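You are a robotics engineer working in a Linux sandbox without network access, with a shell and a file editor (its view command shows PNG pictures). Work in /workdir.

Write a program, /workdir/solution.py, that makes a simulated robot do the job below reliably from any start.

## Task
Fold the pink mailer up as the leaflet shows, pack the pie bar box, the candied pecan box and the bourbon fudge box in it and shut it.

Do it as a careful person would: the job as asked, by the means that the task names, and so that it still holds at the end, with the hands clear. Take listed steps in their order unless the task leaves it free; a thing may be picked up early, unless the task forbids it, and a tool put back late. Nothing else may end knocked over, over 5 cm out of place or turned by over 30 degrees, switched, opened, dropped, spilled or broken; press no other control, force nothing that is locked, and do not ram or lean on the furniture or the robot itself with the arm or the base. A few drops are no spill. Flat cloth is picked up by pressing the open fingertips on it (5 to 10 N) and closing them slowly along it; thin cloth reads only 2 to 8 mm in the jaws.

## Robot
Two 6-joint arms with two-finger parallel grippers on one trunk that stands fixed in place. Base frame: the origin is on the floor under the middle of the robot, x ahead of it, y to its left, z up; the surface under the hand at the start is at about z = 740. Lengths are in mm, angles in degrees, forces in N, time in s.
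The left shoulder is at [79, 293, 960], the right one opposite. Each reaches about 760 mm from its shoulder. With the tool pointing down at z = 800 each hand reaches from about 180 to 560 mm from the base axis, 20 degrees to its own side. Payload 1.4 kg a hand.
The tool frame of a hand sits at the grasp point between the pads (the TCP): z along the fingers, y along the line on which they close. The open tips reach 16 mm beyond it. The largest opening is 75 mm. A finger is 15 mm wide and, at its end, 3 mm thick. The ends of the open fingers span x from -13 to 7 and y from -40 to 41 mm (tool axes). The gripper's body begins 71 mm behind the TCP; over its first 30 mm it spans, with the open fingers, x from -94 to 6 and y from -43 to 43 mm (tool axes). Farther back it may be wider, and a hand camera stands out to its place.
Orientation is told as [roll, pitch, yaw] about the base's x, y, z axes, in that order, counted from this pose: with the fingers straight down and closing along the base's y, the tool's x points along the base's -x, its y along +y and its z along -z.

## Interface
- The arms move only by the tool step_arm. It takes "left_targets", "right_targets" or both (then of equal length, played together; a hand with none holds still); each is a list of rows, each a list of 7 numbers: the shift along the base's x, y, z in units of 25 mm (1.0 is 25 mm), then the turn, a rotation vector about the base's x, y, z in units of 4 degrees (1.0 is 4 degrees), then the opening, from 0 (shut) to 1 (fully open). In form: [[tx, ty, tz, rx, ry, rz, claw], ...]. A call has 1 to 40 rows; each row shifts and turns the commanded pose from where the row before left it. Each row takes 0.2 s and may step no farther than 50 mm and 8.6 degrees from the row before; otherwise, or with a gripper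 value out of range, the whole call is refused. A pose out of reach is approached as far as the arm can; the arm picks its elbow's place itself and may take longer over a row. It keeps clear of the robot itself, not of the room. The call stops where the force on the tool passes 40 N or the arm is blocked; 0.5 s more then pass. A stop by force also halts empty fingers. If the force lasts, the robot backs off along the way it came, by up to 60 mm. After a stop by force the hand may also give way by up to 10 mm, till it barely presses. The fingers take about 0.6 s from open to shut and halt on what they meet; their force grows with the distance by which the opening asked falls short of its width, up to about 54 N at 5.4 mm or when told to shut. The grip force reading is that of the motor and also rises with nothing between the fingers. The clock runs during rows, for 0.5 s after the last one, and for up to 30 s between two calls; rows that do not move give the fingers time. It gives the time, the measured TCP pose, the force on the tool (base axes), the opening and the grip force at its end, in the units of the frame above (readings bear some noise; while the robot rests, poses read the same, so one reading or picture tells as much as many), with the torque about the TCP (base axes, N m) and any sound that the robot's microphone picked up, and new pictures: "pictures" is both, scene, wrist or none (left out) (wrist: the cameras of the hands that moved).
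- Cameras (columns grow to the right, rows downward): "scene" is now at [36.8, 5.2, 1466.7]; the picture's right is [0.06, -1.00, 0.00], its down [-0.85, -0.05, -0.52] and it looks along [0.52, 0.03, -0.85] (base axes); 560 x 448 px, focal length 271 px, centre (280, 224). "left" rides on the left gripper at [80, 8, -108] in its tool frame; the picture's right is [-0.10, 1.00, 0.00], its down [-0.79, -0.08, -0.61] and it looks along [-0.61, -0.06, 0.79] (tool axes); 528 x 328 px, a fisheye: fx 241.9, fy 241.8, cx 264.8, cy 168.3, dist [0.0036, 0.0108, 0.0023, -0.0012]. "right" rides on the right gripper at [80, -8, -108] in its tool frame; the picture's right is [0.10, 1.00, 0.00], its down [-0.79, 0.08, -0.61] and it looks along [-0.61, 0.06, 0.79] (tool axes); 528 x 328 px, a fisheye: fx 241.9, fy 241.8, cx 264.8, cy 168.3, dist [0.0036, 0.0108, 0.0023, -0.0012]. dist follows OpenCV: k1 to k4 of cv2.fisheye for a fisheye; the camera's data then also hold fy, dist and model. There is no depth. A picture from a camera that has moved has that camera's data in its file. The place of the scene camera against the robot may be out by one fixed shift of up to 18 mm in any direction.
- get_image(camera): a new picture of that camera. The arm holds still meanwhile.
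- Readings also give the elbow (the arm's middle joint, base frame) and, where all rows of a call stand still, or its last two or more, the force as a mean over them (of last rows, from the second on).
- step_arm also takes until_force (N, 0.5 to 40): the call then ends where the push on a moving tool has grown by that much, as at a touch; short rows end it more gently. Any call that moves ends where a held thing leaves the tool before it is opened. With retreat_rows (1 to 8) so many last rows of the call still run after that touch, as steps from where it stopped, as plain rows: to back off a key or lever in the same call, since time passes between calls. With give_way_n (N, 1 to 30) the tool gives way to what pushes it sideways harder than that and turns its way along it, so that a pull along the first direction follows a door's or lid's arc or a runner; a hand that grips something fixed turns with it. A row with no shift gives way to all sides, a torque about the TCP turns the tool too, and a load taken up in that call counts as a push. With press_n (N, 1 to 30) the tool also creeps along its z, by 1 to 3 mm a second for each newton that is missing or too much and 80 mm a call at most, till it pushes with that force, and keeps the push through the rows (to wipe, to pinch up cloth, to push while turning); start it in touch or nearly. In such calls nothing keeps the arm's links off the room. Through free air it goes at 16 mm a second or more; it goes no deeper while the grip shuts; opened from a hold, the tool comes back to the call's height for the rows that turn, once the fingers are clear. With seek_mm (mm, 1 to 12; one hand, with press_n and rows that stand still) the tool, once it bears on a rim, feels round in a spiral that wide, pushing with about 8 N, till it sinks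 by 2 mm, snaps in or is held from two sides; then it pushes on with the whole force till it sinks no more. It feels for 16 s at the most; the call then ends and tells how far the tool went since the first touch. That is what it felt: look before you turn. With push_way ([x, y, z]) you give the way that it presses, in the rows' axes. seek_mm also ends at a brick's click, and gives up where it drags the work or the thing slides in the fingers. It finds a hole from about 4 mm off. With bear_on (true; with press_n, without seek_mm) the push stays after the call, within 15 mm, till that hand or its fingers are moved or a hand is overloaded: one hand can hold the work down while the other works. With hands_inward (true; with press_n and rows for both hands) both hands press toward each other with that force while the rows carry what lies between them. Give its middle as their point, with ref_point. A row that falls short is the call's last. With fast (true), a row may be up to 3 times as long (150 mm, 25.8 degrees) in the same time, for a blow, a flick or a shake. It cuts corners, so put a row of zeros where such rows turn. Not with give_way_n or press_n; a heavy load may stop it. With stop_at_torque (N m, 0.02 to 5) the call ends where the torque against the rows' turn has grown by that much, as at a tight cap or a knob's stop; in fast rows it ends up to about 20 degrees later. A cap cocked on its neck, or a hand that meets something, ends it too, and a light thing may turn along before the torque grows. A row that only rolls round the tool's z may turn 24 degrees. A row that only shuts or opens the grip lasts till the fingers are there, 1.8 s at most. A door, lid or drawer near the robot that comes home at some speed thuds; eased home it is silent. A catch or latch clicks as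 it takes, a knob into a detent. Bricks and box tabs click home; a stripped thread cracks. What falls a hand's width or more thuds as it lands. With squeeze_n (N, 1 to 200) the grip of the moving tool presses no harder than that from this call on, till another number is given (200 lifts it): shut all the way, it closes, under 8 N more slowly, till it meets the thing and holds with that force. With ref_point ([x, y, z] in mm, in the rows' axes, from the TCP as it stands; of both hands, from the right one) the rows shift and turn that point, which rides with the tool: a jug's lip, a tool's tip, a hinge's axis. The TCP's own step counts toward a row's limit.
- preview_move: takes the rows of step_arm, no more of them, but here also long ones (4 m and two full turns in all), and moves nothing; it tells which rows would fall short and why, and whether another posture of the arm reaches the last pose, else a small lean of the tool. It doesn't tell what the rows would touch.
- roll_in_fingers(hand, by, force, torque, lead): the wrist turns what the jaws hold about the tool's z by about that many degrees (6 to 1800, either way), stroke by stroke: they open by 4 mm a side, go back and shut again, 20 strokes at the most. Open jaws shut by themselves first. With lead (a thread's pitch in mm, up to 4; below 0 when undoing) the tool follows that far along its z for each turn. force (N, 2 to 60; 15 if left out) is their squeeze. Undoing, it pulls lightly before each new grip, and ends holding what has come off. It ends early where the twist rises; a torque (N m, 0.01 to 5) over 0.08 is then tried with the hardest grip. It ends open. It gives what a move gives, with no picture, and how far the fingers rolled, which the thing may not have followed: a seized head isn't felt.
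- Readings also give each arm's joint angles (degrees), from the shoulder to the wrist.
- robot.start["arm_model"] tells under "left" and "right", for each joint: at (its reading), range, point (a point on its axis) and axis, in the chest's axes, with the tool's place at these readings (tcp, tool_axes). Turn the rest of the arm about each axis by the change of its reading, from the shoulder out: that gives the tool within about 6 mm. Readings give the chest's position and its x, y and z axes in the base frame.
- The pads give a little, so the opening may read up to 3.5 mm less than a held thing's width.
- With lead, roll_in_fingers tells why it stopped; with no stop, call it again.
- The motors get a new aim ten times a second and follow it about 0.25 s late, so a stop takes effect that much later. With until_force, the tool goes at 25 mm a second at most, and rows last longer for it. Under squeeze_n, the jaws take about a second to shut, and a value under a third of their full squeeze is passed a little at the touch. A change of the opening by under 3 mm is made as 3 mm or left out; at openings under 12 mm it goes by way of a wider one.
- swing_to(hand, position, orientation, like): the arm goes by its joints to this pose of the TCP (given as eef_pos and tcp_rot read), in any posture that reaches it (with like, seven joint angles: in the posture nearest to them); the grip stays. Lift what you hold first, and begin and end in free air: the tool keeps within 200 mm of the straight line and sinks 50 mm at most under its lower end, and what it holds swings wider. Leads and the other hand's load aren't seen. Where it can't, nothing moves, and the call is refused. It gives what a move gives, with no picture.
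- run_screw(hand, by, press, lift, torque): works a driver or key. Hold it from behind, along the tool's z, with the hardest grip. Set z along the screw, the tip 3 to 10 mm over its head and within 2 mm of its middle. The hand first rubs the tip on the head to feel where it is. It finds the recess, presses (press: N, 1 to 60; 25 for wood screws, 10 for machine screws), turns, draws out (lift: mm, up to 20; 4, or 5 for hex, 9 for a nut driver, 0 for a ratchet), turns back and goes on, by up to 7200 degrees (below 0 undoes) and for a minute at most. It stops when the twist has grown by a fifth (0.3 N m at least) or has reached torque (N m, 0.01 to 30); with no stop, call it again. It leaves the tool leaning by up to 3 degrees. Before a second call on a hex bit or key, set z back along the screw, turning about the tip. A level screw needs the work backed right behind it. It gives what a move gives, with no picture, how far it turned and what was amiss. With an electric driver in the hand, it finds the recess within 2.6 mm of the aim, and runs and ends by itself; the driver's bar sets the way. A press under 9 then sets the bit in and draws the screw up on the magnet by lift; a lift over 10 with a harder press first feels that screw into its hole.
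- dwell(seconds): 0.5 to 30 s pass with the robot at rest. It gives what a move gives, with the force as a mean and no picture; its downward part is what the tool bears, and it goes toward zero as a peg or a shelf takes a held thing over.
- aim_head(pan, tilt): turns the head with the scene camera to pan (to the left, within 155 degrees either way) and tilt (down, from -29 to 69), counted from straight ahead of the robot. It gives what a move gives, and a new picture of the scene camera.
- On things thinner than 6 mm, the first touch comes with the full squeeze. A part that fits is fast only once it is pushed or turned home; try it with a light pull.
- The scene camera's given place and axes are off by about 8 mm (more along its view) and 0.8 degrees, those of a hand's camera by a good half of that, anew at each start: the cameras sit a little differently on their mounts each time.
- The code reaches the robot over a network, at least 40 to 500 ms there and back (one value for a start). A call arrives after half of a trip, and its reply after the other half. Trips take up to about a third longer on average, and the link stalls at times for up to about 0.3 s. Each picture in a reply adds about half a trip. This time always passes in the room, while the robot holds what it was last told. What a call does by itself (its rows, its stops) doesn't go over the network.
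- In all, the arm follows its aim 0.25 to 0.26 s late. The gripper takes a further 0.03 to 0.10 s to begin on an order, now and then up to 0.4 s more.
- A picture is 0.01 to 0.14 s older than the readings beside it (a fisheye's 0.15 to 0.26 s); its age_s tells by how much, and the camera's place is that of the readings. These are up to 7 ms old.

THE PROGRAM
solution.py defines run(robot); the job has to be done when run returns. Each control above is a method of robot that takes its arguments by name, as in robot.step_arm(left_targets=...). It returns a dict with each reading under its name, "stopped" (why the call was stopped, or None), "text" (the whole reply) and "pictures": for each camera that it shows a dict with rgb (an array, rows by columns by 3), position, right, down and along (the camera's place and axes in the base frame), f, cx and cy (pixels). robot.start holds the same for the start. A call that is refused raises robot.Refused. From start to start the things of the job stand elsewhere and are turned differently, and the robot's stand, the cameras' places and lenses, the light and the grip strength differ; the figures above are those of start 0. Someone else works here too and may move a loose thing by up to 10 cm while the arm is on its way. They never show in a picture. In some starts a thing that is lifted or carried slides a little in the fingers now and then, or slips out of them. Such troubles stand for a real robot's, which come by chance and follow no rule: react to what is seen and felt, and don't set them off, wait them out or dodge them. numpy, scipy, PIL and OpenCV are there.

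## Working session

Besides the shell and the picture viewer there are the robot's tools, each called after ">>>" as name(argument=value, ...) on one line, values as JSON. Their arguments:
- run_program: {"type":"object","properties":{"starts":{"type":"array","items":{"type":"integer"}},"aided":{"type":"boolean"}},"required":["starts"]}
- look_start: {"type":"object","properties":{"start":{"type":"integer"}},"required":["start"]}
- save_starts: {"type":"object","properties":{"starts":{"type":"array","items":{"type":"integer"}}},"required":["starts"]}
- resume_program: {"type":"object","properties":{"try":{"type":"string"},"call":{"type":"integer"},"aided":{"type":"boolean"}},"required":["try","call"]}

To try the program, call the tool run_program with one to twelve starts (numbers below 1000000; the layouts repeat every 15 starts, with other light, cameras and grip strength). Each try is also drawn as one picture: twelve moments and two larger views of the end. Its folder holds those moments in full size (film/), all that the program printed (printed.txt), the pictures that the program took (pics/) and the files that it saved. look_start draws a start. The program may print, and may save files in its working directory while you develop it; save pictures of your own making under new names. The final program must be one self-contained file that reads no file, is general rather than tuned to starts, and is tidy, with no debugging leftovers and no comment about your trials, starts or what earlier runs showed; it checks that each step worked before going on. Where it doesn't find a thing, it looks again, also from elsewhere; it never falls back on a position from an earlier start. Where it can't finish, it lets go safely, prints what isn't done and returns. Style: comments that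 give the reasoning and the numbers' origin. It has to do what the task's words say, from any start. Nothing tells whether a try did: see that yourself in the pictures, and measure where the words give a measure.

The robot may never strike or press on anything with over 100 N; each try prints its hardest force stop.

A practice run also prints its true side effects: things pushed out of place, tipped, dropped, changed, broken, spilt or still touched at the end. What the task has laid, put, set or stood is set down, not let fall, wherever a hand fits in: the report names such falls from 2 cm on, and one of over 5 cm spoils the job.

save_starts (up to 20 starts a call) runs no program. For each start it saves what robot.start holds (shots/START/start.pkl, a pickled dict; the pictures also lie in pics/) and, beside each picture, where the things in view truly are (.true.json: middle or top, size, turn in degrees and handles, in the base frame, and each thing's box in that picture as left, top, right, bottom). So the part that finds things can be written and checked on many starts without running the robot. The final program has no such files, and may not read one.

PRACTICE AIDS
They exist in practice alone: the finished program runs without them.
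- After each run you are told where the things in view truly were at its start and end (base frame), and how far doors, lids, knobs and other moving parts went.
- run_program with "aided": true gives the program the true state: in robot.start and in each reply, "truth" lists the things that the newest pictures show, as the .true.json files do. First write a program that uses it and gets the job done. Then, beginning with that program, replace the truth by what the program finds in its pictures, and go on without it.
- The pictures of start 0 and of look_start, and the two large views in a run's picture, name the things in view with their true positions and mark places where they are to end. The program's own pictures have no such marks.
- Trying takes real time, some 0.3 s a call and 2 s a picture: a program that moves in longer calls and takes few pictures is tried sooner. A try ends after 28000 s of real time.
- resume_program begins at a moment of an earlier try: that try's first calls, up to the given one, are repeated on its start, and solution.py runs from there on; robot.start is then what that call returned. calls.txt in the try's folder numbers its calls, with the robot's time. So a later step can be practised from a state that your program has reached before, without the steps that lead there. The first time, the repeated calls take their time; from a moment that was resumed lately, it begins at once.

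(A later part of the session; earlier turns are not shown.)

```bash
cd /workdir && cat src/p5.py
```

```text
# -------------------------------------------------------------------------------------- folding
# The creases are far stiffer than the card is heavy, so one hand holds the mailer down while the other folds.
# A crease springs back to about 0.55 * (farthest angle - 8 degrees), so each is bent well past its goal.
# Places are in the box frame and follow from PANELS: the floor's creases lie at X = +-64 and Y = +-103, the lid's
# at X = 127 and 251, and the walls are 63 mm high. A fresh crease takes about 0.25 N m, which is 5 N at the 45 mm
# lever of a fingertip; a holding hand presses three times as hard. The leans keep each gripper's body and camera
# off the table, the standing panels and the other arm.
# Each step enters the angles that it expects in bot.box and returns the creases that are to be measured.


class Arc:
    """The swing of a flap about a hinge point, from direction out (0 degrees) toward direction up (90)."""

    def __init__(self, hinge, out, up=UP):
        self.hinge, self.out, self.up = V(*hinge), V(*out), V(*up)

    def along(self, t):
        return self.out * cos(t) + self.up * sin(t)

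    def onward(self, t):
        return self.up * cos(t) - self.out * sin(t)

    def at(self, t, r, behind=0):
        return self.hinge + r * self.along(t) - behind * self.onward(t)


def hold(bot, s, x, y, R, force, pull=0):
    """Presses a shut hand on the card at (x, y). It touches first: loaded in the air, it would swerve."""
    z = CARD + 6 * abs(R[2, 0])         # a corner of the 12 mm wide tip touches first
    via(bot, s, bot.way((x, y, 25), R))
    via(bot, s, bot.way((x, y, z), R, F=-2 * UP), step=10, hold=1)
    x, y, _ = bot.box.from_base(bot.tip(s))
    via(bot, s, bot.way((x, y, z), R, F=(pull, 0, -force)), step=8)
    bot.grip_point = bot.tip(s)


def follow(bot, s):
    """The holding hand yields sideways, and the mailer goes with it."""
    bot.box.state[:2] += (bot.tip(s) - bot.grip_point)[:2]
    bot.grip_point = bot.tip(s)


def lifted(bot, s, *heights):
    """Waypoints straight above a hand. A first one of a few millimetres takes the load off before it moves on."""
    return [bot.here(s).but(z * UP) for z in heights]


def hold_floor(bot, s, x=6, tilt=20):
    """Holds the mailer by its floor, leaning so as to clear the front wall, the lid and the other hand."""
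    R = lean(s, tilt, 32)
    via(bot, s, *[bot.way((x, s * y, z), R) for x, y, z in ((-45, 110, 150), (-35, tilt + 15, 110), (-10, tilt, 60))],
        step=35)
    hold(bot, s, x, s * tilt, R, 17)


def leave_floor(bot, s, tilt=20):
    R = lean(s, tilt, 32)
    via(bot, s, *lifted(bot, s, 3), bot.way((-10, s * tilt, 60), R), bot.way((-38, s * (tilt + 15), 120), R),
        bot.way((-45, s * 150, 160), R))


def hold_front(bot, s, angle=91):
    """Holds the mailer down by its front wall and keeps that at this angle. The hand leans far out, or its
    wrist would push the tuck flap, and with it the back wall, away."""
    def way(angle, down=0):
        return front_grip(bot.box.but(front=angle), s * 50, -s * 90, -s * 48, 44).but(F=-down * UP)

    seize(bot, s, way(bot.box['front']), 200)
    via(bot, s, way(angle, 3), way(angle, 13), step=6, turn=3, hold=1)


def leave_front(bot, s):
    via(bot, s, *lifted(bot, s, 2))
    let_go(bot, s)


def tuck_gap(box):
    """Height of the tuck flap's edge over the table."""
    return box.on('tuck', 308, 0, -CARD / 2)[2]


def prise_lid(bot):
    """No finger gets under the flat blank. So one is pushed against the tuck flap's edge and lifts it by
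    friction until the lid's crease keeps a few degrees."""
    R = yawed(-10) @ lean(-1, 9, 10)
    hold_R = lean(1, 25, 8)
    bot.go({1: bot.way((100, -10, 50), hold_R), -1: bot.way((320, 0, 40), R, 44, -1)}, step=35, turn=8)
    hold(bot, 1, 102, -10, hold_R, 17, pull=-3)
    push = 9

    def way(p, F=(0, 0, 0)):
        return bot.way(p, R, 44, -1, F)

    via(bot, -1, way((319, 0, 15)))
    via(bot, -1, way((319, 0, 0), (0, 0, -7)), step=6, hold=1)
    via(bot, -1, way((304, 0, 0), (-5, 0, -8)), way((303, 0, 0), (-push, 0, -11)), step=5, hold=1)
    x = bot.box.from_base(bot.tip(-1, -1))[0]
    if x < 290:
        raise Failed('the fingertip did not catch the edge')
    arc = Arc((np.clip(x, 298, 308) - 181, 0, 0), (1, 0, 0))
    for step, angles in ((5, (0, 5, 10)), (8, (17, 24, 31))):
        via(bot, -1, *[way(arc.at(t, 181), -push * arc.along(t) + 1.7 * min(1, t / 8) * arc.onward(t)) for t in angles],
            step=step)
    via(bot, -1, way(arc.at(31, 186) + 5 * UP), way(arc.at(31, 210) + 5 * UP), step=12)
    via(bot, 1, *lifted(bot, 1, 3, 50))
    bot.box['lid'] = 4
    return 'lid',


def crease_tuck(bot):
    """Gets a finger under the tuck flap and creases it: raised, it is the ramp that lets a finger under the lid."""
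    arc = Arc((251, 0, 1), (1, 0, 0))
    z = np.clip(tuck_gap(bot.box) - 4, 6, 9)

    def way(t, load=1):
        R = lean(-1, np.interp(t, [30, 112], [52, 40]), 8)
        F = 6 * arc.onward(t) - np.interp(t, [100, 120], [0, 2]) * arc.along(t)
        return bot.way(arc.at(t, 42, 2), R, 44, -1, load * F)

    R, hold_R = lean(-1, 52, 8), lean(1, 25, 8)
    bot.go({1: bot.way((100, -10, 50), hold_R), -1: bot.way((335, 0, 40), R, 44, -1)}, step=35, turn=8)
    hold(bot, 1, 102, -10, hold_R, 10)
    via(bot, -1, bot.way((325, 0, z), R, 44, -1), bot.way((295, 0, z), R, 44, -1), step=12)
    via(bot, 1, *lifted(bot, 1, 3, 25))
    hold(bot, 1, 200, 0, lean(1, 48, 10), 16)
    via(bot, -1, *[way(t) for t in np.linspace(15, 112, 7)], step=12, hold=1)
    via(bot, -1, way(95, 0), way(75, 0), bot.way((300, 0, 45), R, 44, -1), bot.way((330, 0, 90), R, 44, -1), step=15)
    via(bot, 1, *lifted(bot, 1, 3, 50))
    bot.box['tuck'] = 57
    return 'tuck', 'lid'


def under_lid(t):
    """Tool axes for the right finger under the lid while that stands at t degrees."""
    return (yawed(np.interp(t, [90, 130], [-18, 0]))
            @ lean(-1, np.interp(t, [5, 30, 80, 150], [52, 72, 62, 22]), np.interp(t, [90, 150], [0, 12])))


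def crease_front(bot):
    """Holds the front wall down and lifts all the rest by the lid, so that the wall rests raised afterwards."""
    arc, hold_R = Arc((-64, -15, 1), (1, 0, 0)), lean(1, 25, 8)
    bot.go({1: bot.way((-86, -10, 40), hold_R), -1: bot.way((320, -15, 60), under_lid(0))}, step=35, turn=8)
    hold(bot, 1, -86, -10, hold_R, 15)
    via(bot, -1, *[bot.way((x, -15, z), under_lid(0)) for x, z in ((290, 20), (275, 8), (245, 8))])
    lift = ((2, 303), (5, 294), (10, 290), (20, 288), (30, 280), (40, 265), (50, 250), (58, 240))
    via(bot, -1, *[bot.way(arc.at(t, r), under_lid(t), F=arc.onward(t)) for t, r in lift], step=12, hold=1)
    via(bot, -1, *[bot.way(arc.at(t, r), under_lid(t)) for t, r in ((45, 262), (30, 285), (15, 300), (8, 320))],
        bot.way((310, -15, 50), under_lid(0)), bot.way((330, -15, 100), under_lid(0)), step=30)
    via(bot, 1, *lifted(bot, 1, 3, 50))
    bot.box = bot.box.but(front=16, lid=8)
    return 'front', 'back', 'lid'


def raise_walls(bot):
    """Folds the front wall over onto the floor and, while the left finger stays on it as the holder, the back
    wall likewise. Bent to 160 degrees they spring back to about upright."""
    front, back = Arc((-64, 25, 1), (-1, 0, 0)), Arc((64, 0, 1), (1, 0, 0))

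    def left(t, load=1.):
        R = lean(1, np.interp(t, [30, 118, 150], [52, 38, 42]), 10)
        F = 5 * front.onward(t) - np.interp(t, [100, 120, 150], [0, 2, 1]) * front.along(t)
        p = front.at(t, 47, np.interp(t, [110, 140], [2, 4]))
        return bot.way(p, R, np.interp(t, [112, 140], [44, 0]), 1, load * F)

    def right(t, load=1.):
        r = np.interp(t, [58, 82, 112], [165, 88, 50])      # the finger slides from the lid down to the wall
        F = 300 / r * back.onward(t) - np.interp(t, [105, 125, 150], [0, 1.5, 1]) * back.along(t)
        return bot.way(back.at(t, r, 4), under_lid(t), F=load * F)

    R, hold_R = lean(1, 52, 10), lean(-1, 42, 12)
    bot.go({1: bot.way((-150, 25, 50), R, 44, 1),
            -1: [bot.way((170, -15, 140), hold_R), bot.way((60, -15, 70), hold_R)]}, step=35)
    hold(bot, -1, 10, -5, hold_R, 19, pull=-4)
    via(bot, 1, bot.way((-142, 25, 8), R, 44, 1), bot.way((-116, 25, 8), R, 44, 1), step=12)
    via(bot, 1, *[left(t) for t in (20, 35, 50, 66, 81, 97, 112, 126, 140, 152)], step=10, hold=1)
    via(bot, 1, left(162, 3.6), step=6, hold=2)
    via(bot, 1, left(155, 2.6), step=6)
    follow(bot, -1)
    via(bot, -1, *lifted(bot, -1, 3), bot.way((60, 0, 70), hold_R),
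        *[bot.way((x, 0, z), under_lid(0)) for x, z in ((290, 110), (320, 60))], hold=2)
    bot.resync(-1)
    via(bot, -1, *[bot.way((x, 0, z), under_lid(0)) for x, z in ((290, 20), (275, 8), (245, 8))])
    via(bot, -1, *[right(t) for t in (4, 12, 24, 36, 47, 58, 64, 70, 76, 82)], step=14, hold=1)
    via(bot, -1, *[right(t) for t in (92, 102, 112, 120, 132, 142, 152)], step=12, hold=1)
    R = lean(1, 42, 10)
    via(bot, 1, *[left(t, 0).but(w=0) for t in (145, 125, 105, 85)],
        bot.way((-120, 5, 60), R), bot.way((-220, 5, 100), R), step=15)
    via(bot, -1, right(163, 3), step=6, hold=25)        # a crease that is held for some seconds keeps more
    via(bot, -1, *[right(t, 0) for t in (145, 125, 110, 95, 79)],
        right(79, 0).but(bot.box.axes @ V(70, 0, 10)), step=15)
    bot.box = bot.box.but(front=92, back=90, lid=0, tuck=48)
    for side in HAND.values():
        bot.box[side + ' front ear'], bot.box[side + ' back ear'] = -33, -22       # the floor bent them back
    return 'front', 'back', 'lid', 'tuck'


def fold_ear(bot, s, end):
    """Sweeps the ear on side s of the front (end = -1) or back wall (1) to about 155 degrees.

    If its wall tips inward the ear digs into the side flap. So the finger pushes low, and the holding hand
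    keeps the front wall, which is the softer one, at 80 degrees."""
    wall = 'front' if end < 0 else 'back'
    name = f'{HAND[s]} {wall} ear'
    w, start = 82 if end < 0 else min(90, bot.box[wall] + 6), min(bot.box[name], 0)
    arc = Arc((end * (64 + 13 * cos(w)), s * 100, 3 + 13 * sin(w)), (0, s, 0), (-end * sin(w), 0, cos(w)))

    def R(t):
        return yawed(s * (15 if end < 0 else np.interp(t, [0, 70, 150], [12, 22, 40]))) @ lean(s, 54)

    def way(t, load=2):
        p = arc.at(t, 44, np.interp(t, [0, 60, 120], [9, 5, 7])) + np.interp(t, [100, 150], [0, 5]) * UP
        return bot.way(p, R(t), F=load * arc.onward(t))

    if end < 0:
        hold_front(bot, -s, w)
        entry, leave = [(-115, 190, 140), (-115, 178, 40)], leave_front
    else:
        hold_floor(bot, -s)
        entry, leave = [(20, 215, 120), (30, 192, 30), (98, 180, 18)], leave_floor
    via(bot, s, *[bot.way((x, s * y, z), R(0)) for x, y, z in entry],
        bot.way(arc.at(start, 44) + (end * 32, 0, 0), R(0)))
    via(bot, s, *[way(t) for t in (start, 20, 40, 60, 80, 100, 120, 140, 158 + 5 * end)], step=12, hold=3)
    # A folded ear lies over the card in every view, so the finger has to tell whether it came through.
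    swept = np.linalg.norm(bot.tip(s) - bot.target[s].p) < 20
    via(bot, s, *[way(t, 0) for t in (140, 120, 100, 80)], bot.way((end * 20, s * 150, 30), R(80)),
        bot.way((0, s * 200, 110), R(0)), step=18)
    leave(bot, -s)
    bot.box[name] = 85 if swept else 35
    return name, wall


def crease_side(bot, s):
    """Rolls the mailer by its front wall onto side s, so that the table bends the side flap up at its root."""
    box = bot.box
    grip, hinge = front_grip(box, s * 55, -s * 90, 0), box.to_base((0, s * 103, 0))

    def way(a):
        Q = box.axes @ rv(-s * a, 0, 0) @ box.axes.T
        return Way(hinge + Q @ (grip.p - hinge) + min(a, 30) / 2 * UP, Q @ grip.R)

    seize(bot, s, grip, 200)
    via(bot, s, *[way(a) for a in (15, 30, 45, 60)], step=15, turn=5, hold=2)
    via(bot, s, *[way(a) for a in (45, 30, 15, 0)], step=15, turn=5, hold=1)
    let_go(bot, s)
    box[HAND[s] + ' outer'] = 20
    return HAND[s] + ' outer',


def right_back_wall(bot, s):
    """Draws the back ear down to the floor, which brings its wall upright. Folding the ears has left the wall
    leaning, and the ear then stands so high that the inner wall cannot roll over it."""
    R, ear = square(s, 0, 46), HAND[s] + ' back ear'
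    start = bot.way(bot.box.on(ear, 108, s * 134, 0), R, 34)
    swing = bot.box.but(back=92).on(ear, 108, s * 134, 0) - bot.box.on(ear, 108, s * 134, 0)
    clear = start.but(-90 * start.R[:, 2])
    via(bot, s, clear, start, step=20)
    via(bot, s, start.but(w=0), hold=4, squeeze_n=10)
    via(bot, s, start.but(bot.box.axes @ swing, w=0, F=5 * bot.box.axes @ unit(swing)), step=5, hold=8)
    here = bot.here(s).but(w=34)
    via(bot, s, here, here, clear, squeeze_n=200)


def roll_side(bot, s):
    """Stands the side wall up and rolls its inner wall over the ears until both tabs click into the floor.

    The other hand keeps the front wall upright, so that its end stops the side wall at 90 degrees; that would
    pass a leaning wall and lever the ears inward. The lower finger keeps the outer wall upright while the upper
    one folds the inner wall over; then both pinch the double wall lightly and slide down it."""
    arc, side = Arc((-6, s * 103, 1), (0, s, 0)), HAND[s]

    def R(tilt):
        return square(s, tilt, np.interp(tilt, [16, 31], [35, 32]))

    def outside(tilt, w, z, push, lift=0):
        return bot.way((-4, s * 105, z), R(tilt), w, s, (0, -s * push, lift))

    def astride(w, z, down=0):
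        return bot.way((-4, s * 99, z), R(0), w, F=-down * UP)

    def set_side(outer, top, inner):
        angles = {'outer': outer, 'top': top, 'inner': inner, 'front ear': 90, 'back ear': 90}
        bot.box = bot.box.but(front=89, back=87, **{f'{side} {name}': a for name, a in angles.items()})

    hold_front(bot, -s)
    if bot.box['back'] < 86:
        right_back_wall(bot, s)
    clicks = bot.clicks
    via(bot, s, bot.way((-15, s * 275, 120), R(30)), *[bot.way((-6, s * y, 15), R(55)) for y in (262, 215)])
    lift = ((12, 100, 55, 0), (30, 100, 55, 0), (50, 96, 57, 15), (70, 90, 60, 34), (88, 87, 62, 36))
    via(bot, s, *[bot.way(arc.at(t, r, 2), R(tilt), w, -s, 1.5 * arc.onward(t)) for t, r, tilt, w in lift],
        step=12, hold=1)
    set_side(55, 38, 72)        # as the wall would spring back
    # Of the two creases, 7 mm apart, the first must fold all the way before the second yields; afterwards nothing
    # can bend it farther. So the upper fingertip bears only 17 mm beyond them at first.
    via(bot, s, outside(62, 36, 52, 6, -3), step=6, hold=1)
    via(bot, s, outside(56, 41, 42, 6, -7), outside(50, 40, 32, 6, -9), outside(47, 39, 29, 6, -10),
        step=5, turn=3, hold=3)
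    via(bot, s, outside(40, 45, 29, 6, -6), outside(31, 50, 29, 6, -3), step=6, turn=3, hold=1)
    via(bot, s, outside(24, 50, 26, 5, -2), outside(16, 46, 19, 5, -2), outside(8, 42, 13, 5, -4), step=6, turn=3)
    for squeeze in (13, 17, 13, 21):
        if bot.width(s) > 10.5:         # the finished double wall is 10 mm thick
            # The tabs scrape over the floor for the last 20 degrees. Friction locks the wall against any push but
            # one at its very foot.
            via(bot, s, outside(2, 36, 9, 4, -4), step=6, turn=3, hold=1)
            via(bot, s, outside(0, 24, 9, 3), outside(0, 12, 11, 2, 1), astride(0, 13), step=4, hold=3, squeeze_n=200)
        via(bot, s, astride(17, 15), astride(17, 33), step=8)
        via(bot, s, astride(0, 33), hold=3, squeeze_n=200)
        if bot.width(s) < 10.5:
            via(bot, s, astride(0, 28, 9), astride(0, 20, 13), step=4, hold=2, squeeze_n=squeeze)
        if bot.clicks - clicks >= 2:
            break
    if bot.clicks > clicks:
        bot.latched.add(s)
        set_side(90, 83, 97)
    here = bot.here(s).but(w=36)
    via(bot, s, here, here, bot.way((-45, s * 99, 100), R(0), 36), bot.way((-50, s * 190, 150), R(15)),
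        step=15, squeeze_n=200)
    leave_front(bot, -s)
    return side + ' outer',


def open_lid(bot):
    """Bends the lid back so that it rests about 25 degrees beyond upright and leaves room for the hands."""
    R = lean(1, 12, 42)
    hold_front(bot, -1)
    via(bot, 1, bot.way((-50, 150, 130), R), bot.way((-10, 45, 105), R))
    via(bot, 1, *[bot.way((x, 42, z), R) for x, z in ((50, 105), (100, 122), (145, 108))], step=15, hold=8)
    via(bot, 1, bot.way((90, 42, 125), R), bot.way((-15, 45, 125), R), bot.way((-50, 150, 140), R))
    leave_front(bot, -1)
    bot.box['lid'] = -24
    return 'lid', 'tuck'


def fold_wing(bot, s):
    """Folds a lid wing flat onto the lid between the jaws; it springs back to a little over 90 degrees.

    The lid's crease is softer than the wing's, and the lid gives way until its tuck flap leans on the holding hand.
    To ease that, the finger is rolled at first so that it bears low on the wing."""
    name, box = HAND[s] + ' wing', bot.box.but(lid=7)
    behind = -28 + min(0, bot.box['lid'] - 7)

    def way(y, ahead, w, push=(0, 0), yaw=0):
        R = yawed(s * yaw) @ rv(0, 12 + 1.5 * yaw, 0) @ lean(s, 66, 0, 90)
        p = box.on('lid', 189 - yaw / 2, s * y, ahead)
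        return bot.way(p, R, w, 1 if R[0, 1] < 0 else -1, (-push[0], -s * push[1], 0))

    clear = bot.way((20, s * 200, 150), lean(s, 45, 15, 45))
    hold_floor(bot, -s, -5, 8)
    via(bot, s, clear, way(185, -25, 0, yaw=20), way(165, behind, 0, yaw=20), way(132, behind, 0, yaw=20))
    via(bot, s, way(132, -8, 0, (2, 0), 20), way(130, 7, 6, (3, 1), 18), way(124, 22, 24, (3, 1.5), 12),
        way(113, 32, 50, (1.5, 2), 5), way(100, 34, 64, (0, 2)), way(82, 33, 64, (0, 2)), step=12, hold=1)
    via(bot, s, way(80, 35, 38, (0, 2)), way(70, 27, 30, (0, 2)), way(66, 15, 18, (0, 1)), way(65, 2, 0),
        step=12, hold=9)
    via(bot, s, way(66, 20, 30), way(80, 33, 60), way(105, 33, 64), way(160, 33, 64), clear, step=14)
    leave_floor(bot, -s, 8)
    bot.box[name] = 95
    return name, 'lid'


# ------------------------------------------------------------------------- packing and shutting
# The goods lie side by side, lengthwise from front to back. The jaws cannot come near the side walls, so the
# first two are laid near the middle and spread apart; the third goes between them. The wings come down at
# Y = 86 to 92, which leaves a gap of about 62 mm.


def middle_gap(bot):
    """Middle and width of the free strip between two packed goods."""
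    low, high = sorted((good_corners(pose)[:, 1] for pose in bot.packed.values()), key=np.mean)
    return (low.max() + high.min()) / 2, high.min() - low.max()


def look_inside(bot, name):
    """A good that left the jaws on its way and is not on the table may have fallen into the mailer."""
    pose = find_good(look_from(bot, post), name, bot.box, inside=True) if name in bot.brought else None
    if pose is not None:
        pose = V(*bot.box.from_base(V(*pose[:2], TABLE))[:2], wrap(2 * (pose[2] - bot.box.pose[2])) / 2)
    if pose is None or (abs(good_corners(pose)[:, :2]) > (75, 110)).any():
        raise Failed(f'the {name} box is not to be seen')
    bot.packed[name] = pose


def pack(bot, name):
    """Lays a good in the mailer. It is there if the jaws still held it when it touched down on the floor."""
    locate_goods(bot, [other for other in GOODS if other not in bot.packed])
    if name not in bot.goods:
        return look_inside(bot, name)
    held = pick(bot, name, (30, 24, 34))        # with these leans the hand fits between front wall and lid
    if held is None:
        return park(bot, name)
    s, fwd = held
    bot.brought.add(name)
    if len(bot.packed) == 2:
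        y = middle_gap(bot)[0]
    else:
        y = 32 * (-np.sign(sum(pose[1] for pose in bot.packed.values())) or s)

    def way(x, y, z, w=0):
        return grip_way(s, V(*bot.box.to_base((x, y, 0))[:2], bot.box.pose[2]), fwd, TABLE + CARD + z).but(w=w)

    # The good stays low as long as it can, lest it slip, and passes ahead of the wing.
    path = [way(20, s * 195, 35), way(-8, s * 165, 78), way(-15, y, 78), way(0, y, 72)]
    try:
        convey(bot, s, *path, way(0, y, 30), step=20)
        for aside_by in (6, -12, None):         # if it lands on a neighbour, it is tried 6 mm to either side
            if lower(bot, s, way(0, y, 0)):
                break
            if aside_by is None:
                bot.packed = {other: pose * (1, .8, 1) for other, pose in bot.packed.items()}       # spread anew
                raise Failed('the good came down on something')
            convey(bot, s, way(0, y, 30), way(0, y := y + aside_by, 30), step=8)
    except Failed:
        if holds_good(bot, s):
            convey(bot, s, bot.here(s).but((path[-1].p[2] - bot.tip(s)[2]) * UP), path[1], step=20)
            lay_aside(bot, name, s, fwd)
        raise
    bot.packed[name] = V(0, y, 0)
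    here = bot.here(s).but(w=53)
    via(bot, s, here, here, here, here.but(25 * UP), way(-5, y, 80, 53), way(-45, y, 115, 53),
        way(-45, s * 200, 140, 53), step=15, squeeze_n=200)


def spread(bot, last):
    """Opens the jaws between the first two goods and so pushes them toward the sides.

    The hand that will bring the last good does it, so that its error is the same both times. Leaning fingers
    are a wedge in plan and turn the goods, so it stands as upright as the lid allows."""
    s = 1 if bot.goods.get(last, V(0, 0))[1] > 0 else -1
    y, R = middle_gap(bot)[0], lean(s, 0, 13)

    def way(y, z, w=0):
        return bot.way((-6, y, z), R, w)

    above = [bot.way((-60, s * 200, 150), R), bot.way((-60, y, 125), R), bot.way((-25, y, 90), R)]
    via(bot, s, *above, way(y, 35))
    via(bot, s, way(y, 9), way(y / 2, 9, 16), way(0, 9, 32), way(0, 9, 47), step=8, hold=2)
    via(bot, s, way(0, 9, 38), way(0, 35, 38), *above[::-1])
    bot.packed = {name: V(0, 53 * np.sign(pose[1] - y), 0) for name, pose in bot.packed.items()}


def shut(bot):
    """Shuts the lid with the left jaws astride the tuck flap's crease while the right hand backs the mailer.

    The front finger curls the tuck flap to 115 degrees, where it meets the wings and clears the front wall; the
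    other finger bears on the lid. Then the jaws turn with the lid until the flap is behind the front wall. They
    stay narrow: if the flap's edge came to bear on the finger's face, the lid would jam."""
    def straddle(lid, tuck, r=44, push=2, onward=0):
        box, tilt = bot.box.but(lid=lid, tuck=tuck), np.interp(lid, [-27, 20, 45, 70], [34, 26, 22, 36])
        p, (Rs, _) = box.on('tuck', 251 + r, 20, -2.5), box.but((0, 0, 0)).frames()
        shutting, curling = (Rs[NAMES.index(name), :, 2] for name in ('lid', 'tuck'))
        w = (box.on('lid', 200, 20, -4) - p) @ shutting / (V(cos(tilt), 0, sin(tilt)) @ shutting)
        return bot.way(p, square(1, tilt, 25), np.clip(w, 40, 75), 1, push * curling + onward * shutting)

    def press(lid, tilt, w, force):
        return bot.way(bot.box.but(lid=lid).on('lid', 205, 20, -2.5), square(1, tilt, 25), w, -1, -force * UP)

    R = lean(-1, 58, 15)
    via(bot, -1, bot.way((220, 20, 150), R), bot.way((135, 20, 48), R), bot.way((80, 20, 38), R))
    via(bot, -1, bot.way((64, 20, 38), R), step=6, hold=1)
    lid, tuck = bot.box['lid'], bot.box['tuck']
    first = straddle(lid, tuck, push=0)
    wide = first.but(w=min(75, first.w + 16))
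    via(bot, 1, *[wide.but(bot.box.axes @ V(x, 0, z)) for x, z in ((-125, 35), (-5, 35), (5, 0))])
    curl = [straddle(a, max(t, tuck)) for a, t in ((-10, 50), (0, 60), (12, 75), (20, 88)) if a > lid]
    via(bot, 1, straddle(lid, tuck), *curl, straddle(max(lid, 28), 104), step=10, hold=1)
    via(bot, 1, straddle(40, 114, 41, 2.5, 1), straddle(50, 116, 39, 2.5, 2), step=8, hold=2, pictures='both')
    seen = bot.box.but(lid=45, tuck=116)
    scan_creases(list(bot.views().values()), seen, ['lid'])
    followed = seen['lid'] > 37         # a wing that lands on its side wall stops the lid at about 30 degrees
    if followed:
        via(bot, 1, straddle(60, 116, 37, 2.5, 3), straddle(69, 116, 36, 2.5, 3), step=8, turn=3, hold=1)
        via(bot, 1, press(72, 22, 46, 3), press(76, 6, 58, 4), step=6, turn=3, hold=1)
        via(bot, 1, press(83, -5, 60, 5), press(180 - bot.box['back'], -10, 60, 7), step=5, turn=3, hold=30)
        # The cameras can hardly tell the last ten degrees. The tips' midpoint ends 70 mm over the table on a shut
        # lid, and about 80 mm where a flap is caught.
        bot.lid_home = bot.tip(1)[2] < TABLE + 75
    else:
        via(bot, 1, straddle(28, 104), straddle(12, 80), straddle(0, 65).but(w=75), step=12)
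    top = max(TABLE + 235 - bot.tip(1)[2], 30)
    bot.go({1: lifted(bot, 1, 4, top), -1: [bot.way((x, 20, z), R) for x, z in ((90, 40), (160, 110))]}, step=12)
    bot.box = bot.box.but(lid=90, tuck=90) if followed else bot.box.but(lid=12, tuck=62)
    return 'lid', 'tuck'
```

```bash
cd /workdir && cat src/p1.py src/p3.py src/p6.py
```

```text
"""Fold a flat roll-end mailer, pack three small boxes in it and shut it.

Plan
  1. Find the flat blank and use its known outline to calibrate both arms and all three cameras.
  2. Put the goods out of the way, then fold in the leaflet's order: front and back walls, ears,
     side walls with their inner walls and tabs, lid wings.
  3. Pack the goods side by side and shut the lid with wings and tuck flap inside.
After every step both hands withdraw and the three cameras measure the mailer's place and all its
creases. The next step is chosen from that measurement, so a step that failed is simply done again.

Units: mm, degrees, N. "Box frame": origin under the middle of the mailer's floor, X toward the lid,
Y to its left, Z up from the table. A side s is +1 for left and -1 for right.
"""
import collections
import contextlib
import copy
import re

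import cv2
import numpy as np
from scipy.spatial.transform import Rotation

# ------------------------------------------------------------------------------------- geometry


def V(*a):
    return np.array(a, float)


def unit(v):
    return v / np.linalg.norm(v)


def cos(a):
    return np.cos(np.radians(a))


def sin(a):
    return np.sin(np.radians(a))


def wrap(a):
    return (a + 180) % 360 - 180


def rv(*v):
    """Rotation matrix of a rotation vector in degrees."""
    return cv2.Rodrigues(np.radians(V(*v)))[0]


def to_rv(R):
    """Rotation vector, in degrees, of a matrix."""
    return np.degrees(Rotation.from_matrix(R).as_rotvec())


def yawed(a):
    """Rotation matrix of a turn about the vertical."""
    return rv(0, 0, a)


UP = V(0, 0, 1)
DOWNWARD = np.diag([-1., 1., -1.])      # tool axes with the fingers straight down
HAND = {1: 'left', -1: 'right'}
TIP = V(1, 0, 16)                       # fingertips in the tool frame
TABLE = 740.                            # the calibration keeps the table at this height
CARD = 2.6                              # thickness of the board


def lean(s, tilt, fwd=0, yaw=0):
    """Tool axes: turned inward by yaw, then leaning out to side s by tilt and pointing ahead by fwd."""
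    return rv(-s * tilt, -fwd, 0) @ yawed(-s * yaw) @ DOWNWARD


def square(s, tilt, fwd):
    """Like lean, but the jaws close exactly across a crease that runs along X."""
    return rv(-s * tilt, 0, 0) @ rv(0, -fwd, 0) @ DOWNWARD


def _panels():
    """name: (parent, point on the hinge, direction away from it, outline), measured on the flat blank."""
    panels = {
        'floor': (None, None, None, [(-64, -103), (64, -103), (64, 103), (-64, 103)]),
        'front': ('floor', (-64, 0), (-1, 0), [(-64, -100), (-64, 100), (-127, 100), (-127, 12), (-119, 7),
                                               (-117, 0), (-119, -7), (-127, -12), (-127, -100)]),
        'back': ('floor', (64, 0), (1, 0), [(64, -100), (127, -100), (127, 100), (64, 100)]),
        'lid': ('back', (127, 0), (1, 0), [(127, -93), (251, -93), (251, 93), (127, 93)]),
        'tuck': ('lid', (251, 0), (1, 0), [(251, -87), (290, -87), (303, -78), (308, -62), (308, 62),
                                           (303, 78), (290, 87), (251, 87)])}
    ear = [(66, 100), (125, 100), (122.5, 133), (110, 158.4), (66, 158.4)]
    wing = [(128, 92), (246.5, 92), (226, 145.5), (190, 146), (175, 142), (155, 130), (137.5, 113.5)]
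    for s, side in HAND.items():
        for name, parent, y, outline in (
                ('front ear', 'front', 100, [(-x, y) for x, y in ear]),
                ('back ear', 'back', 100, ear),
                ('wing', 'lid', 92, wing),
                ('outer', 'floor', 103, [(-64, 103), (64, 103), (64, 166), (-64, 166)]),
                ('top', side + ' outer', 166, [(-62, 166), (62, 166), (62, 173), (-62, 173)]),
                ('inner', side + ' top', 173, [(-61, 173), (61, 173), (59.5, 233.5), (-59.5, 233.5)])):
            panels[f'{side} {name}'] = (parent, (0, s * y), (0, s), [(x, s * y) for x, y in outline])
    return panels


PANELS = _panels()
NAMES = list(PANELS)
PARENT = [NAMES.index(p[0]) if p[0] else -1 for p in PANELS.values()]
HINGE = np.array([(*(p[1] or (0, 0)), 0) for p in PANELS.values()], float)
AXIS = np.array([(p[2][1], -p[2][0], 0) if p[2] else (0, 0, 0) for p in PANELS.values()], float)


class Box:
    """The mailer's state: x, y, yaw, then the angle of each panel against its parent."""

    def __init__(self, pose=(0, 0, 0)):
        self.state = np.r_[pose, np.zeros(len(NAMES) - 1)]

    def __getitem__(self, name):
        return self.state[2 + NAMES.index(name)]

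    def __setitem__(self, name, angle):
        self.state[2 + NAMES.index(name)] = angle

    @property
    def pose(self):
        return self.state[:3]

    @property
    def axes(self):
        return yawed(self.state[2])

    def but(self, pose=None, **angles):
        """A copy with another pose or other angles."""
        box = copy.deepcopy(self)
        if pose is not None:
            box.state[:3] = pose
        for name, angle in angles.items():
            box[name] = angle
        return box

    def to_base(self, p):
        return V(*self.state[:2], TABLE) + np.asarray(p, float) @ self.axes.T

    def from_base(self, p):
        return (p - V(*self.state[:2], TABLE)) @ self.axes

    def frames(self):
        """For each panel the rotation and shift that take its flat coordinates to the base frame."""
        Rs, ts = [self.axes], [self.to_base((0, 0, CARD / 2))]
        for k in range(1, len(NAMES)):
            R, t, Q = Rs[PARENT[k]], ts[PARENT[k]], rv(*AXIS[k] * self.state[2 + k])
            Rs.append(R @ Q)
            ts.append(t + R @ (HINGE[k] - Q @ HINGE[k]))
        return np.array(Rs), np.array(ts)

    def on(self, name, *p):
        """Box-frame place of the point that lies at p when the panel is flat."""
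        Rs, ts = self.frames()
        k = NAMES.index(name)
        return self.from_base(Rs[k] @ V(*p) + ts[k])


class Arm:
    """Kinematics of one arm from the robot's own model."""

    def __init__(self, start, hand):
        model = start['arm_model'][hand]
        chest, origin = np.array(start['chest axes'], float).T, V(*start['chest position'])
        self.used = [i for i, r in enumerate(model['range']) if r[1] > r[0]]
        self.q0, self.limits, points, axes = (np.array(model[k], float)[self.used]
                                              for k in ('at', 'range', 'point', 'axis'))
        self.points = points @ chest.T + origin
        self.axes = np.array([unit(chest @ a) for a in axes])
        self.p0 = chest @ model['tcp'] + origin
        self.R0 = Rotation.from_matrix(chest @ np.array(model['tool_axes']).T).as_matrix()
        self.offsets = np.zeros(6)      # true joint angles less their readings

    def fk(self, q):
        """TCP, tool axes, and a point and the direction of each joint's axis."""
        R, t, points, axes = np.eye(3), np.zeros(3), [], []
        for axis, point, angle in zip(self.axes, self.points, q - self.q0):
            points.append(R @ point + t)
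            axes.append(R @ axis)
            Q = rv(*axis * angle)
            R, t = R @ Q, t + R @ (point - Q @ point)
        return R @ self.p0 + t, R @ self.R0, np.array(points), np.array(axes)

    def ik(self, p, R, q):
        """Damped least squares from q; gives the joints and the miss (mm; 1 rad counts 200 mm)."""
        for _ in range(40):
            p1, R1, points, axes = self.fk(q)
            miss = np.r_[p - p1, 200 * np.radians(to_rv(R @ R1.T))]
            if np.linalg.norm(miss) < .05:
                break
            J = np.vstack([np.cross(axes, p1 - points).T, 200 * axes.T])
            d = np.degrees(np.linalg.solve(J.T @ J + 25 * np.eye(6), J.T @ miss))
            q = np.clip(q + d * min(1, 20 / (abs(d).max() + 1e-9)), *self.limits.T)
        return q, np.linalg.norm(miss)

    def shifted(self, p, R, q, dq):
        """The pose (p, R) near joints q after these joints have turned by dq."""
        (p1, R1), (p2, R2) = self.fk(q)[:2], self.fk(q + dq)[:2]
        return p + p2 - p1, R2 @ R1.T @ R

    def slack(self, way):
        """Degrees to the nearest joint stop in this pose, below 0 if it is out of reach.

        The elbow's last 15 degrees are not counted: a straight arm cannot push."""
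        q, miss = self.ik(way.tcp(), way.R, self.q0)
        room = np.minimum(q - self.limits[:, 0], self.limits[:, 1] - q) - V(0, 0, 15, 0, 0, 0)
        return -miss if miss > 1 else room.min()


class Way:
    """A waypoint: tip place p, tool axes R, opening w, and the force F to put on the work.

    p is the place of the finger on the tool's +y or -y side (finger = 1, -1) or lies midway (0)."""

    def __init__(self, p, R, w=0., finger=0, F=(0, 0, 0)):
        self.p, self.R, self.w, self.finger, self.F = V(*p), R, w, finger, V(*F)

    def tcp(self):
        return self.p - self.R @ (TIP + V(0, self.finger * self.w / 2, 0))

    def but(self, shift=(0, 0, 0), w=None, F=None):
        """A shifted copy, or one with another opening or force."""
        return Way(self.p + shift, self.R, self.w if w is None else w, self.finger, self.F if F is None else F)


# --------------------------------------------------------------------------------------- motion

STIFFNESS = V(300, 350, 400, 13, 15, 9)     # of the joints' servos, N m / rad, measured by pressing on the table


class Failed(Exception):
    """A step did not go as it should; the hands back out and the state is measured anew."""


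class Bot:
    """The robot in calibrated coordinates, with what is known of the mailer and the goods."""

    def __init__(self, robot):
        self.robot, self.reply = robot, robot.start
        self.arm = {s: Arm(robot.start, hand) for s, hand in HAND.items()}
        self.mount = {s: np.zeros(6) for s in (1, -1, 0)}       # each camera's shift and turn; 0 is the head's
        self.box = Box()
        self.station = 0            # the box's yaw for which the tool axes given to way() hold as they are
        self.clicks = 0
        self.aim = {s: self.read_pose(s) for s in HAND}
        self.opening = {s: min(75., self.width(s)) for s in HAND}
        self.target = {s: self.here(s) for s in HAND}
        self.busy = 1               # the hand that moved last
        self.grip_point = None      # where the holding fingertip was when the box's place was last updated
        self.goods = {}             # poses of the goods on the table
        self.brought = set()        # the goods that have been carried toward the mailer
        self.packed = {}            # poses, in the box frame, of those that lie in it
        self.latched = set()        # the sides whose tabs were heard to click
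        self.lid_home = False       # whether the lid was felt to go all the way down
        self.tries = collections.Counter()

    def read(self, s, name):
        return np.array(self.reply[f'{HAND[s]}_{name}'], float)

    def read_pose(self, s):
        """TCP and tool axes as the robot reads them."""
        turn = Rotation.from_euler('xyz', self.read(s, 'tcp_rot'), degrees=True).as_matrix()
        return self.read(s, 'eef_pos'), turn @ DOWNWARD

    def joints(self, s):
        return self.read(s, 'joint angles')[self.arm[s].used]

    def width(self, s):
        return float(self.read(s, 'width'))

    def pose(self, s):
        """TCP and tool axes, corrected by the calibration."""
        return self.arm[s].shifted(*self.read_pose(s), self.joints(s), self.arm[s].offsets)

    def tip(self, s, finger=0):
        p, R = self.pose(s)
        return p + R @ (TIP + V(0, finger * self.width(s) / 2, 0))

    def here(self, s):
        """The waypoint at which a hand is now."""
        return Way(self.tip(s), self.pose(s)[1], self.opening[s])

    def way(self, p, R, w=0., finger=0, F=(0, 0, 0)):
        """A waypoint whose place and force are given in the box frame."""
        return Way(self.box.to_base(p), yawed(self.box.pose[2] - self.station) @ R, w, finger, self.box.axes @ V(*F))

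    def order(self, s, way):
        """The pose to command for a waypoint: beyond it by as much as the soft joints yield to its force."""
        arm = self.arm[s]
        q, _ = arm.ik(way.tcp(), way.R, self.joints(s))
        _, _, points, axes = arm.fk(q)
        torque = np.cross(axes, (way.p - points) / 1000) @ way.F
        return arm.shifted(way.tcp(), way.R, q, np.degrees(torque / STIFFNESS) - arm.offsets)

    def go(self, ways, step=25, turn=6, hold=0, may_stop=False, **options):
        """Moves the hands through their waypoints ({side: Way or list}) together, a row at most step mm and
        turn degrees, then holds for so many rows. Raises Failed on a stop unless may_stop."""
        ways = {s: w if isinstance(w, list) else [w] for s, w in ways.items()}
        rows, legs = {s: [] for s in ways}, []
        self.busy = list(ways)[-1]
        for k in range(max(map(len, ways.values()))):
            leg = {s: w[min(k, len(w) - 1)] for s, w in ways.items()}
            moves = {}
            for s, way in leg.items():
                p, R = self.order(s, way)
                moves[s] = (p - self.aim[s][0], to_rv(R @ self.aim[s][1].T), self.opening[s], way.w)
                self.aim[s], self.opening[s] = (p, R), way.w
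            n = max(int(max(np.linalg.norm(d) / step, np.linalg.norm(r) / turn)) + 1 for d, r, _, _ in moves.values())
            for s, (d, r, w0, w1) in moves.items():
                rows[s] += [[*d / n / 25, *r / n / 4, (w0 + (w1 - w0) * (i + 1) / n) / 75] for i in range(n)]
            legs += [leg] * n
        for s in rows:
            rows[s] += [[0] * 6 + [self.opening[s] / 75]] * hold
        legs += legs[-1:] * hold
        for first in range(0, len(legs), 40):
            call = {HAND[s] + '_targets': [[*map(float, row[:6]), float(np.clip(row[6], 0, 1))]
                                           for row in rows[s][first:first + 40]] for s in rows}
            call.update({k: v for k, v in options.items() if k != 'pictures' or first + 40 >= len(legs)})
            self.reply = self.robot.step_arm(**call)
            self.clicks += self.reply['text'].count('click')
            stopped = self.reply['stopped'] or ('out of reach' if 'out of reach' in self.reply['text'] else '')
            done = min(first + 40, len(legs))
            if stopped:
                row = re.search(r'row (\d+)', self.reply['stopped'] or self.reply['text'])
                done = min(done, first + int(row.group(1))) if row else done
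            self.target.update(legs[done - 1])
            if stopped:
                self.opening.update({s: 75 * rows[s][done - 1][6] for s in rows})
                break
        if not stopped:
            return True
        # After a stop the robot takes the poses that it has reached as its commands.
        for s in HAND if self.reply['stopped'] else ways:
            self.aim[s] = self.read_pose(s)
        if 'held thing' in stopped and not may_stop:
            # A flap that slips from between the jaws ends a call too; it is no obstacle.
            rest = [leg for k, leg in enumerate(legs[done - 1:]) if k == 0 or leg is not legs[done + k - 2]]
            ways = {s: [leg.get(s, self.target[s]) for leg in rest] for s in HAND}
            return self.go(ways, step, turn, hold, **options)
        if not may_stop:
            raise Failed(stopped)
        return False

    def resync(self, *sides):
        """Rows are relative, and a stop leaves the command some millimetres from where it is reckoned to be.
        A swing to the reckoned pose makes it exact again. These hands must be at rest in free air."""
        for s in sides:
            (p, R), (p1, R1) = self.aim[s], self.read_pose(s)
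            if np.linalg.norm(p - p1) > 3 or np.linalg.norm(to_rv(R @ R1.T)) > .9:     # more than friction leaves
                angles = Rotation.from_matrix(R @ DOWNWARD).as_euler('xyz', degrees=True)
                with contextlib.suppress(self.robot.Refused):
                    self.reply = self.robot.swing_to(hand=HAND[s], position=p.tolist(), orientation=angles.tolist(),
                                                     like=self.read(s, 'joint angles').tolist())

    def camera(self, s, picture):
        """Calibrated place and axes of the head's camera (s = 0) or of a hand's."""
        p = V(*picture['position'])
        R = Rotation.from_matrix(np.array([picture[k] for k in ('right', 'down', 'along')]).T).as_matrix()
        if s:
            (p0, R0), (p1, R1) = self.read_pose(s), self.pose(s)
            p, R = p1 + R1 @ R0.T @ (p - p0), R1 @ R0.T @ R
        return p + R @ self.mount[s][:3], R @ rv(*self.mount[s][3:])

    def views(self):
        """The pictures of the last reply, {0: head, 1: left, -1: right}, with the robot masked out."""
        views = {}
        for s, name in ((0, 'scene'), *HAND.items()):
            picture = self.reply['pictures'].get(name)
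            if picture is not None:
                views[s] = View(picture, *self.camera(s, picture))
                solids = [] if s else [PLATE]
                for k, arm in self.arm.items():
                    solids += arm_solids(arm, self.joints(k) + arm.offsets, self.width(k), k == s)
                views[s].hide(solids)
        return views


# ------------------------------------------------------------------------------------- the job


def next_step(bot):
    """The first thing that the measured state still lacks: (function, its arguments, pose that it needs)."""
    box = bot.box
    flat_sides = [s for s, side in HAND.items() if box[side + ' outer'] < 35]       # a raised one hides its ears
    if len(flat_sides) == 2 and min(box['front'], box['back']) < 45:
        if box['tuck'] < 30:
            return (prise_lid if tuck_gap(box) < 8 else crease_tuck), (), ACROSS
        return (crease_front if box['front'] < 9 else raise_walls), (), ACROSS
    for s in flat_sides:
        for end, wall in ((-1, 'front'), (1, 'back')):
            if box[f'{HAND[s]} {wall} ear'] < 55:
                return fold_ear, (s, end), AHEAD
    for s in (-1, 1):
        outer = box[HAND[s] + ' outer']
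        if outer < (75 if s in bot.latched else 85):        # unlatched, a side wall springs back to about 55 degrees
            return (crease_side if outer < 10 else roll_side), (s,), AHEAD
    if len(bot.packed) < len(GOODS):
        for s, side in HAND.items():
            if box[side + ' wing'] < 80 and not bot.packed:
                return fold_wing, (s,), NEAR + (0, 0, s * 4)
        if box['lid'] > -13:
            return open_lid, (), NEAR
        name = next(name for name in GOODS if name not in bot.packed)
        return (spread if len(bot.packed) == 2 and middle_gap(bot)[1] < 52 else pack), (name,), NEAR
    if not bot.lid_home or box['lid'] < 70:       # with its tuck flap outside, the lid springs back to 55 degrees
        return shut, (), SHUT
    return None


def work(bot):
    """Does step after step, each from the pose that it needs, and measures the mailer after each."""
    while (step := next_step(bot)) is not None:
        action, arguments, pose = step
        box, what = bot.box, (action.__name__, *arguments)
        # Lying across, the blank just fits between the robot's plate and the leaflet.
        tolerance = V(13 if pose is ACROSS else 20, 20, 6)
        moving = (abs(V(*(box.pose - pose)[:2], wrap(box.pose[2] - pose[2]))) > tolerance).any()
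        if moving:
            what, action, arguments = ('move for', *what), drag if box['front'] < 45 else carry, (pose,)
        bot.tries[what] += 1
        if bot.tries[what] > (12 if moving else 6):     # a half turn of the mailer takes up to four moves
            raise Failed(' '.join(map(str, what)) + ' did not work')
        bot.station = pose[2]
        try:
            changed = action(bot, *arguments) or ()
        except Failed:
            withdraw(bot)
            changed = NAMES[1:]
        survey(bot, *(NAMES[1:] if bot.tries[what] > 1 and not moving else changed))


def undone(bot):
    """The parts of the job that are left, in words."""
    folded = bot.packed or min(bot.box[side + ' wing'] for side in HAND.values()) >= 80
    packing = [f'packing the {name} box' for name in GOODS if name not in bot.packed]
    return ', '.join(([] if folded else ['folding the mailer']) + packing + ['shutting the lid'])


def run(robot):
    """Does the job, or lets go and tells what is left of it."""
    bot = Bot(robot)
    try:
        for needed in (7, 6, 5):
            try:
                calibrate(bot, needed)
                break
            except Failed:
                if needed == 5:
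                    raise
        clear_table(bot)
        survey(bot)
        work(bot)
    except (Failed, robot.Refused) as reason:
        withdraw(bot)
        print(f'Not done: {undone(bot)} ({reason}).')
```

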